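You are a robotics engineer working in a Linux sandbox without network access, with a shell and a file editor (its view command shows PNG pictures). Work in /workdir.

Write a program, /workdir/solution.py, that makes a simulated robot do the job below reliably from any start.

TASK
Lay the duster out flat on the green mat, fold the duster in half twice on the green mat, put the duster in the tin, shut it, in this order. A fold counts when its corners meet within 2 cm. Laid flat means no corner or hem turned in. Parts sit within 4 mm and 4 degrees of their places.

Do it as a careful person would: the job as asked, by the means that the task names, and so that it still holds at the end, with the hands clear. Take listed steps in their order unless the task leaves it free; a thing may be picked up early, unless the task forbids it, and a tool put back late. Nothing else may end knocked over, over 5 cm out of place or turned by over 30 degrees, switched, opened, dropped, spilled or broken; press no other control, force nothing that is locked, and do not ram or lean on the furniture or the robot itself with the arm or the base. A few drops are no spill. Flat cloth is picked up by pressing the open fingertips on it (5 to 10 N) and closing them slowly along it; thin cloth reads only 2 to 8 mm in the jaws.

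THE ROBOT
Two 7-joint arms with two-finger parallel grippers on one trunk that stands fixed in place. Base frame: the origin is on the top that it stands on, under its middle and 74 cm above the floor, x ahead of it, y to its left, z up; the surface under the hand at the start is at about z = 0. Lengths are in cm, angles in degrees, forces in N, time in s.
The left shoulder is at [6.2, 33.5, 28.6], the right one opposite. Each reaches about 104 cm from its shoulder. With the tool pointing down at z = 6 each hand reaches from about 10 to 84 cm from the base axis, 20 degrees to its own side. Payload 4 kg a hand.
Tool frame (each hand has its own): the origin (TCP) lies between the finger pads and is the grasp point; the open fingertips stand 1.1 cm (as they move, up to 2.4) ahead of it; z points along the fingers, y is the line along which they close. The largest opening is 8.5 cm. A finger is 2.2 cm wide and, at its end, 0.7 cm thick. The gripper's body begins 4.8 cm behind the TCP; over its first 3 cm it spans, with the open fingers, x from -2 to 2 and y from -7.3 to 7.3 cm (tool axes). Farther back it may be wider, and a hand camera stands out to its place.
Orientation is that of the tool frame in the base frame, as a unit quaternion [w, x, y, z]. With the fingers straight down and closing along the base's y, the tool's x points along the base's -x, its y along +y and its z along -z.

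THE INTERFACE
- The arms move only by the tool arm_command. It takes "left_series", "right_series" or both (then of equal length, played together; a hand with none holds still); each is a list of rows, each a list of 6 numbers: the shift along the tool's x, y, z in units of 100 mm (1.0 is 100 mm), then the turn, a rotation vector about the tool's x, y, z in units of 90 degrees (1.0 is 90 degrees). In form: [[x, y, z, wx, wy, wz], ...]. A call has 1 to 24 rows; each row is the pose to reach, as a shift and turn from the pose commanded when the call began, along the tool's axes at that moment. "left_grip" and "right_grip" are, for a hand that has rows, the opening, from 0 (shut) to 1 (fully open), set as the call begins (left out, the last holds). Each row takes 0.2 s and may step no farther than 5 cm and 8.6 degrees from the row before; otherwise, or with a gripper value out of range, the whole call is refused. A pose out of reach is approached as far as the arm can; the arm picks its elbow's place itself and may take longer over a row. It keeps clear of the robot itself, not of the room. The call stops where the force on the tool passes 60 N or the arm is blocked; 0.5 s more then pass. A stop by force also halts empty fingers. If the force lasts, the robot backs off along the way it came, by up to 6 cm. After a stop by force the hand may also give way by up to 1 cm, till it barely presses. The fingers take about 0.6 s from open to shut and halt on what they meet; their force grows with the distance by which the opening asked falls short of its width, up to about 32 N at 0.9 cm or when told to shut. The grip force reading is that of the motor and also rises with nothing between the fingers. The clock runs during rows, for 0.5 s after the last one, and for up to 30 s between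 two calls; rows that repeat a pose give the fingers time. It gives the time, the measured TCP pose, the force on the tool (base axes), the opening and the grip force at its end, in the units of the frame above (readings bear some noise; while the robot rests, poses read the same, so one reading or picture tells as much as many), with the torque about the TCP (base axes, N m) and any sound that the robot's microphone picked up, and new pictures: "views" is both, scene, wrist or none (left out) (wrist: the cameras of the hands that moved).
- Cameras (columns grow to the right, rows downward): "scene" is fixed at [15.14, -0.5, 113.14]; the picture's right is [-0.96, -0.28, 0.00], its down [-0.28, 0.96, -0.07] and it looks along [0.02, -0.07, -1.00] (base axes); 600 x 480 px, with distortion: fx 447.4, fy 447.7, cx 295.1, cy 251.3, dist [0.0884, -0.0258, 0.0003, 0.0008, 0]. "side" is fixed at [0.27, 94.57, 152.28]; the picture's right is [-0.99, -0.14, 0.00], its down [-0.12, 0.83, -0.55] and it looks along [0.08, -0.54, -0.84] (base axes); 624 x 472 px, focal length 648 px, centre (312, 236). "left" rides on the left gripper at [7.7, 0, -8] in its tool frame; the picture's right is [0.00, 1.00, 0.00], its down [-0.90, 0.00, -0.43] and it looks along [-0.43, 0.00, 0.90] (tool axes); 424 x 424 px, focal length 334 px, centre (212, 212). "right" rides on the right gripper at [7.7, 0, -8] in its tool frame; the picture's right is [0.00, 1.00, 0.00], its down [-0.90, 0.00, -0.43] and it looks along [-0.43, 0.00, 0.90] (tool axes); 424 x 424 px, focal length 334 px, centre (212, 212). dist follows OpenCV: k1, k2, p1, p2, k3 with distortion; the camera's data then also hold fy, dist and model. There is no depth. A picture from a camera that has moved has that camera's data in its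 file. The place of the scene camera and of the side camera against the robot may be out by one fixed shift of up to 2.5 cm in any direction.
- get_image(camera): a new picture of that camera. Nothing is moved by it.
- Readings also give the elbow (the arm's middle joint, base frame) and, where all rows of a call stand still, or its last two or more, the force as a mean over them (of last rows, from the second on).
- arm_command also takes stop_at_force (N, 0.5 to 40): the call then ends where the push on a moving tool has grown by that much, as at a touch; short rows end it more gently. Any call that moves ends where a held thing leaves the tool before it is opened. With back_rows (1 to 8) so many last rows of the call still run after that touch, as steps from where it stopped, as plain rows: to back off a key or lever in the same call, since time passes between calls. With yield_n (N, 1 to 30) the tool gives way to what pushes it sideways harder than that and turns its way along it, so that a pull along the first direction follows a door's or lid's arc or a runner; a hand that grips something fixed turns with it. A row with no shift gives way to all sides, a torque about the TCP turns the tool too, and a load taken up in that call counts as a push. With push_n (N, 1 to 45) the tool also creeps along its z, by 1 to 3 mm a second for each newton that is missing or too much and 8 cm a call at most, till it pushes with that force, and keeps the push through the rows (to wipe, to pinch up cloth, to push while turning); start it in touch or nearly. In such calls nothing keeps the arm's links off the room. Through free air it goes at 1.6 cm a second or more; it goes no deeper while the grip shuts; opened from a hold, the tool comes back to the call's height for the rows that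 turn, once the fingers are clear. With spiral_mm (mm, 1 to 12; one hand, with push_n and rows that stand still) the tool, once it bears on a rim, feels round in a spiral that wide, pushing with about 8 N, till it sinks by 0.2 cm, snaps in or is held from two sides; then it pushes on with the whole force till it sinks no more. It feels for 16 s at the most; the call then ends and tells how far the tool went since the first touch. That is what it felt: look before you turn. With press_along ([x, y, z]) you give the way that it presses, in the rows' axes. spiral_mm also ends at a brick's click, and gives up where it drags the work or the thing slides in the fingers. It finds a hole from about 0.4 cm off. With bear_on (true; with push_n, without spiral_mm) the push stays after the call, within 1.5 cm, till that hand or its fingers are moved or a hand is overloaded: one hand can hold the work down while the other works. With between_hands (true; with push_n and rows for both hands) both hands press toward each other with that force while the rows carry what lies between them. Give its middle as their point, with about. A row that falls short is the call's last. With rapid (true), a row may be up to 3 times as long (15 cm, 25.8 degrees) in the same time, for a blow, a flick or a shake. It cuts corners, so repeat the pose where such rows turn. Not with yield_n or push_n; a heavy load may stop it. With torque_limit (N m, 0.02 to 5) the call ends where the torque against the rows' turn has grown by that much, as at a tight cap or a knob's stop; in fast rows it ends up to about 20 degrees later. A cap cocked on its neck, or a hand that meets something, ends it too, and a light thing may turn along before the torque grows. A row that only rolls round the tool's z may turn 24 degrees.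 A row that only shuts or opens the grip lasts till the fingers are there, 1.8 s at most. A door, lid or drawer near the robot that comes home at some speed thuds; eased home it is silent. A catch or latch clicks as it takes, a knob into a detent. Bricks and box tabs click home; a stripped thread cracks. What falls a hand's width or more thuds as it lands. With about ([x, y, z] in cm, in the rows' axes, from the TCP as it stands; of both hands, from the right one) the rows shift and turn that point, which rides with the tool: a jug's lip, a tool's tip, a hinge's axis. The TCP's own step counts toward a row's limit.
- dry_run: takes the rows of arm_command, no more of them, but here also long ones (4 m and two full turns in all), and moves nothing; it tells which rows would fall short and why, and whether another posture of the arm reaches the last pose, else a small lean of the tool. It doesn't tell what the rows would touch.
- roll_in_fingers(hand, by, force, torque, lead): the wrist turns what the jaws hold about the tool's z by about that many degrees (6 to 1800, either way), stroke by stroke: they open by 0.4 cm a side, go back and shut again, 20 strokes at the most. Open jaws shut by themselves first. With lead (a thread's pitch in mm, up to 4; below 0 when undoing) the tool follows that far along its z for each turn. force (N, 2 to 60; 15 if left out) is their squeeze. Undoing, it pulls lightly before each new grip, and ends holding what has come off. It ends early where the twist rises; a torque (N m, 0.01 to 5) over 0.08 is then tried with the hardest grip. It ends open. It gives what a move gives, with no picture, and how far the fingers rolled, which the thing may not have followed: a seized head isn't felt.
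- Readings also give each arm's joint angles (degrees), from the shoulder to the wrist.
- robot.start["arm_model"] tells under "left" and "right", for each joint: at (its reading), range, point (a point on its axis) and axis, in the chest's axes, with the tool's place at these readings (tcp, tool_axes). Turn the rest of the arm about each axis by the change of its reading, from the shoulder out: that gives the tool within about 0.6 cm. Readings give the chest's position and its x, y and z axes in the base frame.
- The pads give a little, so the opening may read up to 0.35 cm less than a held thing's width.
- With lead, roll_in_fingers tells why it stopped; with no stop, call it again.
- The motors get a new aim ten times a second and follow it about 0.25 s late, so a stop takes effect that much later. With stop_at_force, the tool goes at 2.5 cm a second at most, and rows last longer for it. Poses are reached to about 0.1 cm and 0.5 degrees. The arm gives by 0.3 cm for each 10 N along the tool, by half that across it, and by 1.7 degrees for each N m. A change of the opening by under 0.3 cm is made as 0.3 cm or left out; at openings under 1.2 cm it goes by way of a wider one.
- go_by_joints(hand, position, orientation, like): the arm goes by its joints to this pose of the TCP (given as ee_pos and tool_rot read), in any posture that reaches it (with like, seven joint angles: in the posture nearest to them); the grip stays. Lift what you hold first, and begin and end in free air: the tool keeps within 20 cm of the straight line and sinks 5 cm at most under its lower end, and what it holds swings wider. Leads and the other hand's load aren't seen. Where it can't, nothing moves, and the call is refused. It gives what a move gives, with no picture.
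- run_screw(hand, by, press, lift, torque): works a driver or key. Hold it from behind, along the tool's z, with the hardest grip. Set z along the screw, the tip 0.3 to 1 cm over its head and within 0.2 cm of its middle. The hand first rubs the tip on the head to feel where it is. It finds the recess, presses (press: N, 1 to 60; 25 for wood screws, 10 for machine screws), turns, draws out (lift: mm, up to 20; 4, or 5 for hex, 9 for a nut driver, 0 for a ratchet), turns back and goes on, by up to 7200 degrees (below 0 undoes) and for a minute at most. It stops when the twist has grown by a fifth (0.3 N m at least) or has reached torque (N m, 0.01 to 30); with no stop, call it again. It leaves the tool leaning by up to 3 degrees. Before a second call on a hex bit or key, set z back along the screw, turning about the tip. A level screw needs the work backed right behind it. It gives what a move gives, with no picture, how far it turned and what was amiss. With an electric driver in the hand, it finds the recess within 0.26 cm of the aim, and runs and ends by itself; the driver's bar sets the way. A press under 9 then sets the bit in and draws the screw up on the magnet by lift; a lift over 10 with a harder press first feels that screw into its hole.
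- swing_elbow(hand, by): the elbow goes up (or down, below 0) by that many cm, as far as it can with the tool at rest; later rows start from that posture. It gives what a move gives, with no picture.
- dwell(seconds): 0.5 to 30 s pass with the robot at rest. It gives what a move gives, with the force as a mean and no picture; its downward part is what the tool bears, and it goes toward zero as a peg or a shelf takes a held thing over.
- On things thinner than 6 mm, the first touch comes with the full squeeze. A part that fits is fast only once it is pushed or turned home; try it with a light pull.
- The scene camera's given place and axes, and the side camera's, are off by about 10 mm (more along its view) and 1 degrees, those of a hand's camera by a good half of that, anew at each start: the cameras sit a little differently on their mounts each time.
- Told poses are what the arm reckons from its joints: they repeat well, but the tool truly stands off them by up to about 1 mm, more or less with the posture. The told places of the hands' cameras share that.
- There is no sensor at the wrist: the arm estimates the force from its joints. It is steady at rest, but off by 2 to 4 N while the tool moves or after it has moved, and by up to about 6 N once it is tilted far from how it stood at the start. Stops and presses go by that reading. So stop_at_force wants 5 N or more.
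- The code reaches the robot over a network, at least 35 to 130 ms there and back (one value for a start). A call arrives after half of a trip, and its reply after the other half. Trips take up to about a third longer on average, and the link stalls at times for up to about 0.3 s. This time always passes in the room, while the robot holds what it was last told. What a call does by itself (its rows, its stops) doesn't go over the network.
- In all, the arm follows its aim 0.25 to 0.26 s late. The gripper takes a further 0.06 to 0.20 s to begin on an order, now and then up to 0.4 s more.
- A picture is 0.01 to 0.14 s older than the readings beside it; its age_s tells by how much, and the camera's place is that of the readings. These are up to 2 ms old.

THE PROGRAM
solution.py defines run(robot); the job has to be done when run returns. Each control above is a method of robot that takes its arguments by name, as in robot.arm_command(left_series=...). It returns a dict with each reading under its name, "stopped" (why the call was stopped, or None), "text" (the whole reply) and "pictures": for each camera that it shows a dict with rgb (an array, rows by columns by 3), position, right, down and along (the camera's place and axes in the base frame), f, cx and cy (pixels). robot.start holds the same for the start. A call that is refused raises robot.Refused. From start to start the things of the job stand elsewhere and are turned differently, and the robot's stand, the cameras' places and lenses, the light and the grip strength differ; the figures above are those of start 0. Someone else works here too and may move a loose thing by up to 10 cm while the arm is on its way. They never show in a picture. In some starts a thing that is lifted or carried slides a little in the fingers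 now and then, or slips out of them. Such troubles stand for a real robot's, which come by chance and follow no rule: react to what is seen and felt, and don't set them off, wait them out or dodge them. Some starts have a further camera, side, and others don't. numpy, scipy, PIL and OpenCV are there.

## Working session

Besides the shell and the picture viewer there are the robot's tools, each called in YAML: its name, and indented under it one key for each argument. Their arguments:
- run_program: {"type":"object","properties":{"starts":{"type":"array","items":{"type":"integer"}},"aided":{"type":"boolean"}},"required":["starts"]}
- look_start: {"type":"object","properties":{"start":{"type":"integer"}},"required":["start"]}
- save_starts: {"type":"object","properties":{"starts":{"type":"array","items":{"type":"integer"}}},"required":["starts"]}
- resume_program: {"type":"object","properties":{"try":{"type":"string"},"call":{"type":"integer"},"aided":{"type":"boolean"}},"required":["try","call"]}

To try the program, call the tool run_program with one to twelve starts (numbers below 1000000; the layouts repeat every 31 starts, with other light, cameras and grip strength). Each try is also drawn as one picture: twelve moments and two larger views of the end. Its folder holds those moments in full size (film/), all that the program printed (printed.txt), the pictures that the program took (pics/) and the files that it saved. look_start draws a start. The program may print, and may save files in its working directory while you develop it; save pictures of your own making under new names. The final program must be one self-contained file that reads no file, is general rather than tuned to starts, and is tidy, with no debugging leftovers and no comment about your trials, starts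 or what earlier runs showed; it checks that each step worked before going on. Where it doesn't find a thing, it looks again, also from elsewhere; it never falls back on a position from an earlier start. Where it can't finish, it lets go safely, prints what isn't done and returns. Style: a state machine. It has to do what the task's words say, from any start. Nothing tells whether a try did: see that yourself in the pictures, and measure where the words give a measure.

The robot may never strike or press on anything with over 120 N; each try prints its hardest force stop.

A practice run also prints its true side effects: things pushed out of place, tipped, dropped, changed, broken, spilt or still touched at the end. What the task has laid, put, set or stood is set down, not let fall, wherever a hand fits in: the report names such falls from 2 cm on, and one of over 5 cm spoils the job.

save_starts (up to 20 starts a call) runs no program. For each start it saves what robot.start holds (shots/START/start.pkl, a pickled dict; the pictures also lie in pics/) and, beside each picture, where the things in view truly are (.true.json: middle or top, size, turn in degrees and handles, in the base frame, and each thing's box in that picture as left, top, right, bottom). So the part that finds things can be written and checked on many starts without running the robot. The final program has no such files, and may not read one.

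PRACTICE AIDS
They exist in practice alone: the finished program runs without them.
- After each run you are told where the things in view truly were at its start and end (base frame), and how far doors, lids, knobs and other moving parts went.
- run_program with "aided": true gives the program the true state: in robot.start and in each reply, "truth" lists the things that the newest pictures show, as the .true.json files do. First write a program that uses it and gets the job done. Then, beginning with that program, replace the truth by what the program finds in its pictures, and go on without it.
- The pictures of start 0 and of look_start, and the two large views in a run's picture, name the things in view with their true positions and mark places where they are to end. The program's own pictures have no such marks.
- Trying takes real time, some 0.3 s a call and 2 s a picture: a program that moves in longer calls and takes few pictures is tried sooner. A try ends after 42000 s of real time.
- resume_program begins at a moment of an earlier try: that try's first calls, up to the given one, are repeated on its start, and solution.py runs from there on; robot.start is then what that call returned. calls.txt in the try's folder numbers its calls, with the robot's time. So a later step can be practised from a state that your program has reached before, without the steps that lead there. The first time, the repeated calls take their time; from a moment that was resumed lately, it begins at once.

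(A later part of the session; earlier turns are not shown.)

View /workdir/m.png

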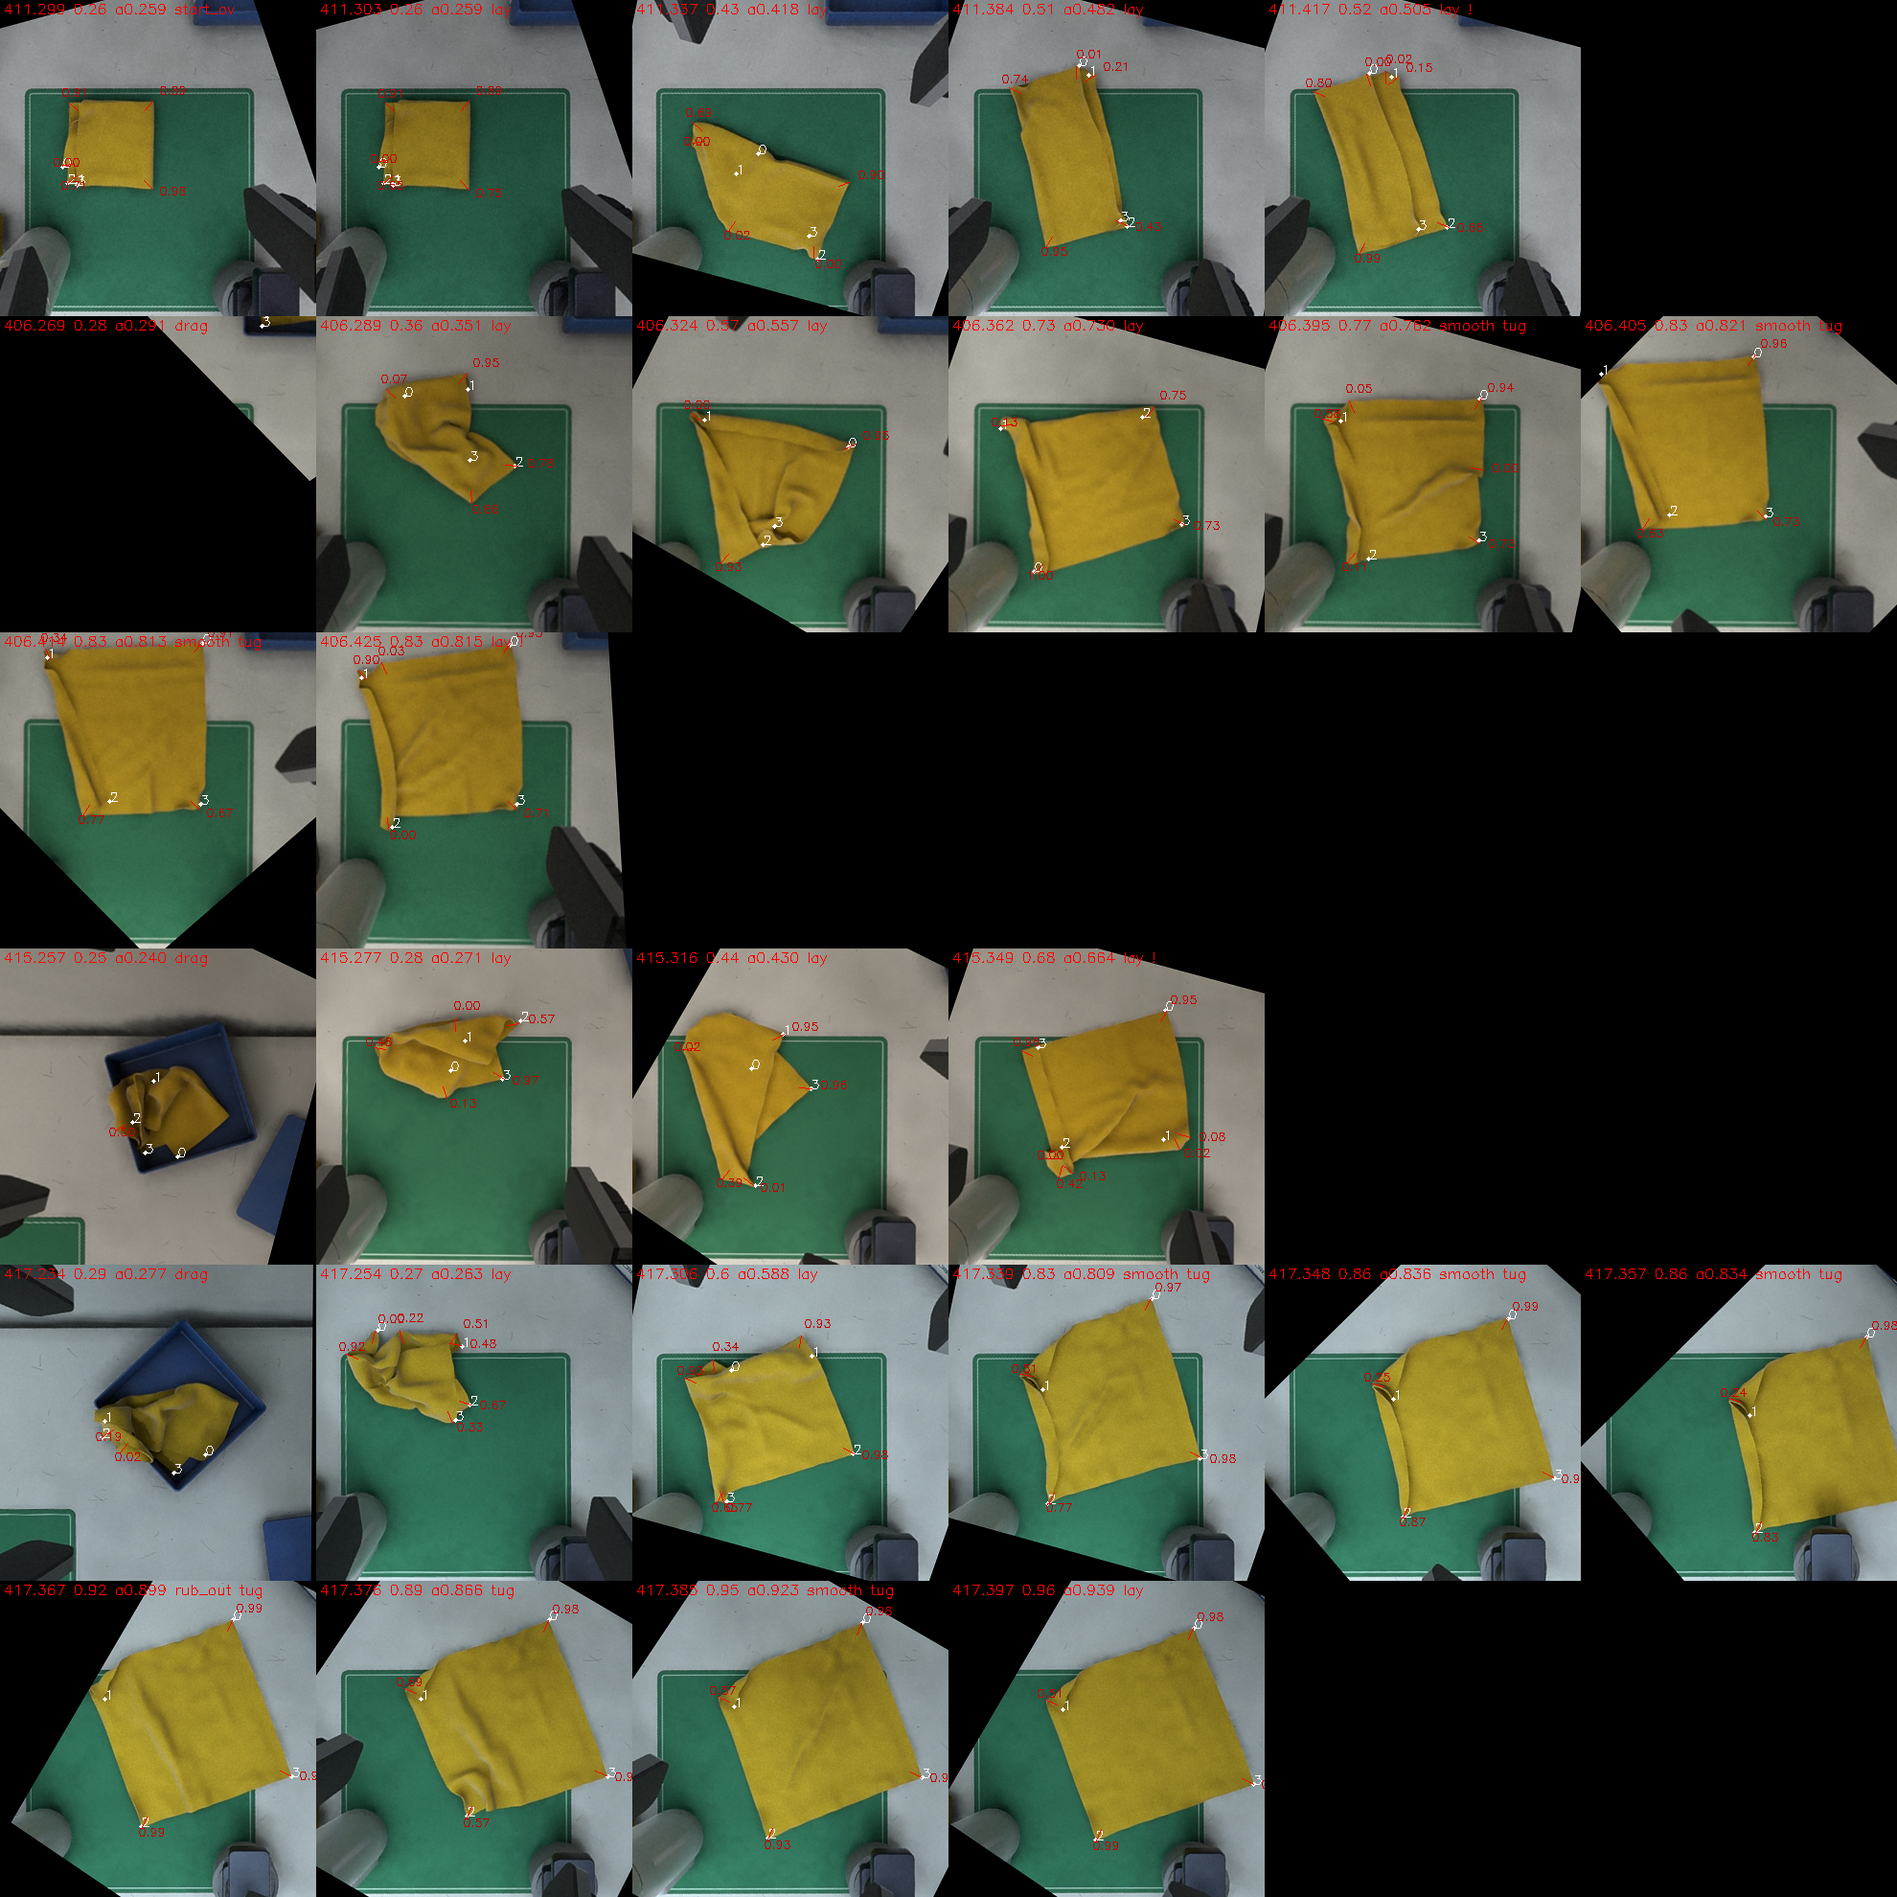

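```bash
cd /workdir; grep -n "light\|brightness" dev/sight.py dev/eyes.py dev/core.py dev/cloth.py | head; diff dev_049/sight.py dev/sight.py; cat sub.py; cat dev/st9.py; cat ff.sh; sed -n 1,200p dev/fake.py | head -120
```

```text
dev/sight.py:38:        self.light = np.log(top)
dev/sight.py:77:    def brightness(self, xy, z):
dev/sight.py:78:        """The logarithm of the brightness on a grid of places at the level z."""
dev/sight.py:80:        return cv2.remap(self.light, at, None, cv2.INTER_LINEAR)
37a38
>         self.light = np.log(top)
74a76,80
> 
>     def brightness(self, xy, z):
>         """The logarithm of the brightness on a grid of places at the level z."""
>         at = self.pixels(np.dstack([xy, np.full(xy.shape[:2], z)])).astype(np.float32)
>         return cv2.remap(self.light, at, None, cv2.INTER_LINEAR)
def sub(f,a,b):
    f='/workdir/dev/'+f+'.py'; s=open(f).read(); assert s.count(a)==1,(f,a,s.count(a)); open(f,'w').write(s.replace(a,b))
def cut(f,a,b,new):
    f='/workdir/dev/'+f+'.py'; s=open(f).read(); assert s.count(a)==1,(f,a,s.count(a)); i=s.index(a); j=s.index(b,i+1) if b else len(s); open(f,'w').write(s[:i]+new+s[j:])

STARTS=[int(s) for s in '155 157 158 160 161 162 163 165 167 169 173 181'.split()]
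def idx(): return STARTS.index(startno()) if startno() in STARTS else startno()%12
LIMIT.update(t=900,real=3700)
_begin=begin
def begin(robot):
    global AT_PACKET,FLIP_ASIDE
    AT_PACKET=AT_PACKET._replace(push=[10.,15.][idx()//2%2])
    FLIP_ASIDE=[8.0,9.0][idx()%2]
    return _begin(robot)
_take_packet=take_packet
def take_packet(hands,outline,packet):
    note('>> S%d'%(idx()//2%2)); return _take_packet(hands,outline,packet)
watch(None,'straighten_strip',True)
_p2=Arms.play
def play2(self,rows,*a,**k):
    if LIMIT.get('look')==2 and VIEWS and not a and 'views' not in k and list(rows)==['right'] and rows['right'][-1][2]<8 and 'push_n' not in k: k['views']='wrist'
    return _p2(self,rows,*a,**k)
Arms.play=play2
def looking(name,level):
    f=getattr(Job,name)
    def g(self):
        LIMIT['look']=level; note('>> V aside',FLIP_ASIDE,'layers',FLIP_SHORT)
        try: return f(self)
        finally: LIMIT['look']=0
    setattr(Job,name,g)
looking('fold_twice',2); looking('stow',1)
_so=Job.start_over
def start_over(self):
    print('START OVER')
    if self.arms.reading['time']>450: raise Enough
    return _so(self)
Job.start_over=start_over
if os.environ.get('V')=='2':
    def run(robot):
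        job=begin(robot); job.find_things(); job.make_room(); job.scene.duster=np.array([24,15.]); job.fold_twice(); job.scene.duster=np.array([24,22.])
        job.robot._r.poly=Rect((24.7,22),0,14.2).corners(); job.put_back(); job.stow()
for n in "$@"; do (V=1 timeout 550 python3 dev/fake.py $n 2>&1 | grep -v '^[0-9]' | sed 's/^STATE //' | cut -c1-150 | uniq | tail -22 | tr '\n' ';' > /tmp/f$n.txt) & done; wait; for n in "$@"; do echo "[$n] $(cat /tmp/f$n.txt)"; done
# kinematic stand-in for the robot with a crude renderer, to check plans offline:  fake.py LAYOUT
import numpy as np,pickle,copy,sys,cv2,json,time
from scipy.spatial.transform import Rotation as Rot
class Fake:
    class Refused(Exception): pass
    def __init__(s,n,S,flat=None):
        s.S=S; start=pickle.load(open(f'/workdir/shots/{n}/start.pkl','rb')); T={t['name']:t for t in json.load(open(f'/workdir/shots/{n}/pics/000_scene.true.json'))['things']}
        s.pics=start['pictures']; s.r={k:v for k,v in start.items() if k not in('pictures','arm_model')}; s.r.update(stopped=None,text=''); s.t=0
        s.tin=S.Rect(T['tin']['centre'],T['tin']['yaw'],18.6,5); s.lid=S.Rect(T['tin lid']['centre'],T['tin lid']['yaw'],18.8,1.5)
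        c=np.array(T['duster']['own_corners'])[:,:2]; d=c[3]-c[2]; d/=np.linalg.norm(d); n_=np.array([d[1],-d[0]]); m=(c[2]+c[3])/2
        s.poly=np.array([c[2],c[2]+6*(d+n_),m+7*n_,c[3]+6*(n_-d),c[3],c[3]-6*(n_+d),m-8*n_,c[2]+6*(d-n_)]); s.own=[6,7,0,4]
        if flat: s.poly=S.Rect(flat[:2],flat[2],flat[3:5]).corners(); s.own=[0,1,2,3]
        s.rng=np.random.default_rng(n); s.held={}; s.start=s.reply(['scene','left','right'])
    def picture(s,c):
        S=s.S; p=dict(s.pics[c])
        if c in S.HANDS:
            P,R=s.tcp(c); p.update(position=(P+R@[7.7,0,-8]).tolist(),right=R[:,1].tolist(),down=(R@[-.9026,0,-.4305]).tolist(),along=(R@[-.4305,0,.9026]).tolist())
        p.pop('dist',None); H,W=p['rgb'].shape[:2]; v,u=np.indices((H,W)); A=np.array([p['right'],p['down'],p['along']])
        ray=np.dstack([(u-p['cx'])/p['f'],(v-p['cy'])/p.get('fy',p['f']),np.ones((H,W))])@A; o=np.array(p['position'])
        g=lambda z:o[:2]+ray[...,:2]*((z-o[2])/np.minimum(ray[...,2:],-1e-3))
        im=np.full((H,W,3),150,np.uint8); im[S.Rect((15,17),0,(36.6,37.6)).outside(g(.2))<0]=(40,100,65)
        for z in(0,2.5,5): im[s.tin.outside(g(z))<0]=(30,50,105)
        G=np.zeros((1400,1400),np.uint8); cv2.fillPoly(G,[np.int32((s.poly+60)*10)],1); q=np.clip((g(.3)+60)*10+.5,0,1399).astype(int); im[(G[q[...,1],q[...,0]]>0)&((s.tin.outside(g(5))<-.5)|(s.tin.outside(s.poly.mean(0))>0))]=(170,130,20)
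        for z in(s.lid.top-1.5,s.lid.top): im[s.lid.outside(g(z))<0]=(30,50,105)
        im[np.linalg.norm(g(s.lid.top+1.2)-s.lid.centre,axis=-1)<1.4]=160
        p['rgb']=im; return p
    def tcp(s,h): w,x,y,z=s.r[h+'_tool_rot']; return np.array(s.r[h+'_ee_pos']),Rot.from_quat([x,y,z,w]).as_matrix()
    def where(s,h): a=s.S.Arms.__new__(s.S.Arms); a.reading=s.r; return a.where(h)
    def reply(s,cams):
        s.r['time']=round(s.t,1)
        return dict(copy.deepcopy(s.r),pictures={c:s.picture(c) for c in cams},truth=[dict(name='duster',centre=s.poly.mean(0).tolist(),own_corners=np.c_[s.poly[s.own],[.3]*4].round(1).tolist(),top_z=1,lies_open=.5),dict(name='tin',top=0)]+[dict(name=k,centre=b.centre.round(2).tolist(),yaw=b.yaw,tilt=0) for k,b in(('tin',s.tin),('tin lid',s.lid))] if cams else [])
    def _set(s,h,p,R):
        S=s.S; x,y,z,w=Rot.from_matrix(R).as_quat(); s.r[h+'_ee_pos']=p.round(2).tolist(); s.r[h+'_tool_rot']=[w,x,y,z]
        q,e,_=S.posture(h,s.where(h)); s.r[h+'_joint angles']=(q[0]*S.MIRROR[h]).tolist(); s.r[h+'_elbow']=e[0].tolist()
    def arm_command(s,**k):
        S=s.S; s.top=0; s.r['stopped']=None; hs=[h for h in S.HANDS if h+'_series' in k]; old={h:s.where(h) for h in hs}
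        for h in hs:
            rows=np.array(k[h+'_series']); p,R=s.tcp(h); z=np.vstack([np.zeros(6),rows]); m=3 if k.get('rapid') else 1
            Q=Rot.from_rotvec(z[:,3:]*90,degrees=True); w=old[h]
            if len(rows)>24 or np.linalg.norm(np.diff(z[:,:3],axis=0),axis=1).max()>.5*m or np.degrees((Q[:-1].inv()*Q[1:]).magnitude()).max()>8.6*m: raise s.Refused('step')
            if h+'_grip' in k:
                s.r[h+'_grip_width']=k[h+'_grip']*8.5
                if k[h+'_grip']>.05: s.held.pop(h,None)
                elif h not in s.held:
                    if w[2]<1.9 and cv2.pointPolygonTest(np.float32(s.poly),tuple(map(float,w[:2])),True)>-.5: s.held[h]='poly'
                    elif np.linalg.norm(w[:2]-s.lid.centre)<1.5: s.held[h]='lid'
                    elif abs(s.tin.outside(w[:2]))<1.5: s.held[h]='tin'
                if h in s.held: s.r[h+'_grip_width']=dict(poly=1.2 if cv2.contourArea(np.float32(s.poly))<450 and len(s.poly)==4 else .22,tin=.4,lid=2.5)[s.held[h]]
            for r in rows: s._set(h,p+R@r[:3]*10,R@Rot.from_rotvec(r[3:]*90,degrees=True).as_matrix()); s.top=max(s.top,s.where(h)[2])
            floor={'tin':2.2,'lid':1.7+4.3*(S.dist(s.where(h)[:2],s.tin.centre)<3)}.get(s.held.get(h),.3)
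            if 'stop_at_force' in k and s.where(h)[2]<floor: p,R=s.tcp(h); s._set(h,p+[0,0,floor-s.where(h)[2]],R); s.r['stopped']='force'
            if 'push_n' in k and h+'_grip' not in k and h not in s.held and S.dist(old[h][:2],s.where(h)[:2])>.5:
                w=s.where(h); t=np.radians(np.clip(w[3]-old[h][3],-2,9)); s.poly=(s.poly-old[h][:2])@np.array([[np.cos(t),np.sin(t)],[-np.sin(t),np.cos(t)]])+w[:2]
        cloth=[h for h in s.held if s.held[h]=='poly']
        if len(cloth)==2 and len(hs)==2:
            a,b=s.where('left'),s.where('right'); m=(a+b)[:2]/2; d=(a-b)[:2]/S.dist(a[:2],b[:2]); n=np.array([d[1],-d[0]]); mv=m-(old['left']+old['right'])[:2]/2
            if abs(mv@n)>2: s.dirn=n*np.sign(mv@n)
            if max(a[2],b[2])>1.9 and abs(mv@n)>0: s.high=max(s.top,getattr(s,'high',0))
            wide=S.dist(a[:2],b[:2])>17; rnd=lambda k:s.rng.normal(size=2)*k
            if min(a[2],b[2])<3.8 and getattr(s,'high',0)>8:
                if s.high>28: r=S.Rect(m-9.4*s.dirn+rnd(1),S.heading(d)+rnd(3)[0],27.7)
                elif wide: r=S.Rect(m-5.2*s.dirn+rnd(.5),S.heading(d)+rnd(1.5)[0],(28,14.2))
                elif s.high>18: r=S.Rect(s.tin.centre,s.tin.yaw,14.2)
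                else: r=S.Rect(m-5.2*s.dirn+rnd(.5),S.heading(d)+rnd(2)[0],14.2)
                s.poly=r.corners(); s.own=[0,1,2,3]; s.high=0
        else:
            for h in hs:
                if h in s.held:
                    w=s.where(h); t=np.radians(w[3]-old[h][3]); R=np.array([[np.cos(t),np.sin(t)],[-np.sin(t),np.cos(t)]])
                    if s.held[h]=='poly':
                        area=cv2.contourArea(np.float32(s.poly))
                        if len(s.poly)==4 and area<250:
                            if s.tin.outside(w[:2])<0 and w[2]<4: s.poly=S.Rect(s.tin.centre,s.tin.yaw,14.2).corners()
                        elif len(s.poly)==4 and area<450:
                            if s.top>8 and 1.8<w[2]<4: s.poly=S.Rect(w[:2]+[0,2.2],0,14.2).corners()
                        elif len(cloth)==1 and S.dist(w[:2],old[h][:2])>12:
                            u=S.unit(-95+s.rng.normal()*8); v=np.array([-u[1],u[0]]); c=w[:2]
                            u=S.unit(-108+s.rng.normal()*5); v=np.array([-u[1],u[0]]); s.poly=np.array([c-2*u,c+8*u-4*v,c+22*u-9*v,c+36*u,c+20*u+16*v,c+14*u+10*v,c+9*u+5*v]); s.own=[0,2,3,4]
                    else:
                        b=getattr(s,s.held[h]); b.centre=(b.centre-old[h][:2])@R+w[:2]; b.yaw+=np.degrees(t)
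                        if s.held[h]=='lid': b.top+=w[2]-old[h][2]
        s.t+=len(rows)*.2+.6; v=k.get('views','none')
        return s.reply((hs if v in('wrist','both') else [])+(['scene'] if v in('scene','both') else []))
    def go_by_joints(s,hand,position,orientation,like):
        w,x,y,z=orientation; s.r[hand+'_joint angles']=like; s._set(hand,np.array(position),Rot.from_quat([x,y,z,w]).as_matrix()); return s.reply([])
    def dwell(s,seconds): s.t+=seconds; return s.reply([])
    def get_image(s,camera): r=s.reply([camera]); return dict(time=None,pictures=r['pictures'],text='',truth=r['truth'])
if __name__=='__main__':
    import os; sys.path.insert(0,'/workdir'); import solution as S
    n=int(sys.argv[1]); d=f'/workdir/runs/fake_start{n}'; os.system(f'rm -rf {d}; mkdir -p {d}'); os.chdir(d)
    f=Fake(n%31,S,[float(v) for v in sys.argv[2:]]); t=time.process_time(); S.run(f); print('sim',round(f.t),'cpu',round(time.process_time()-t))
```

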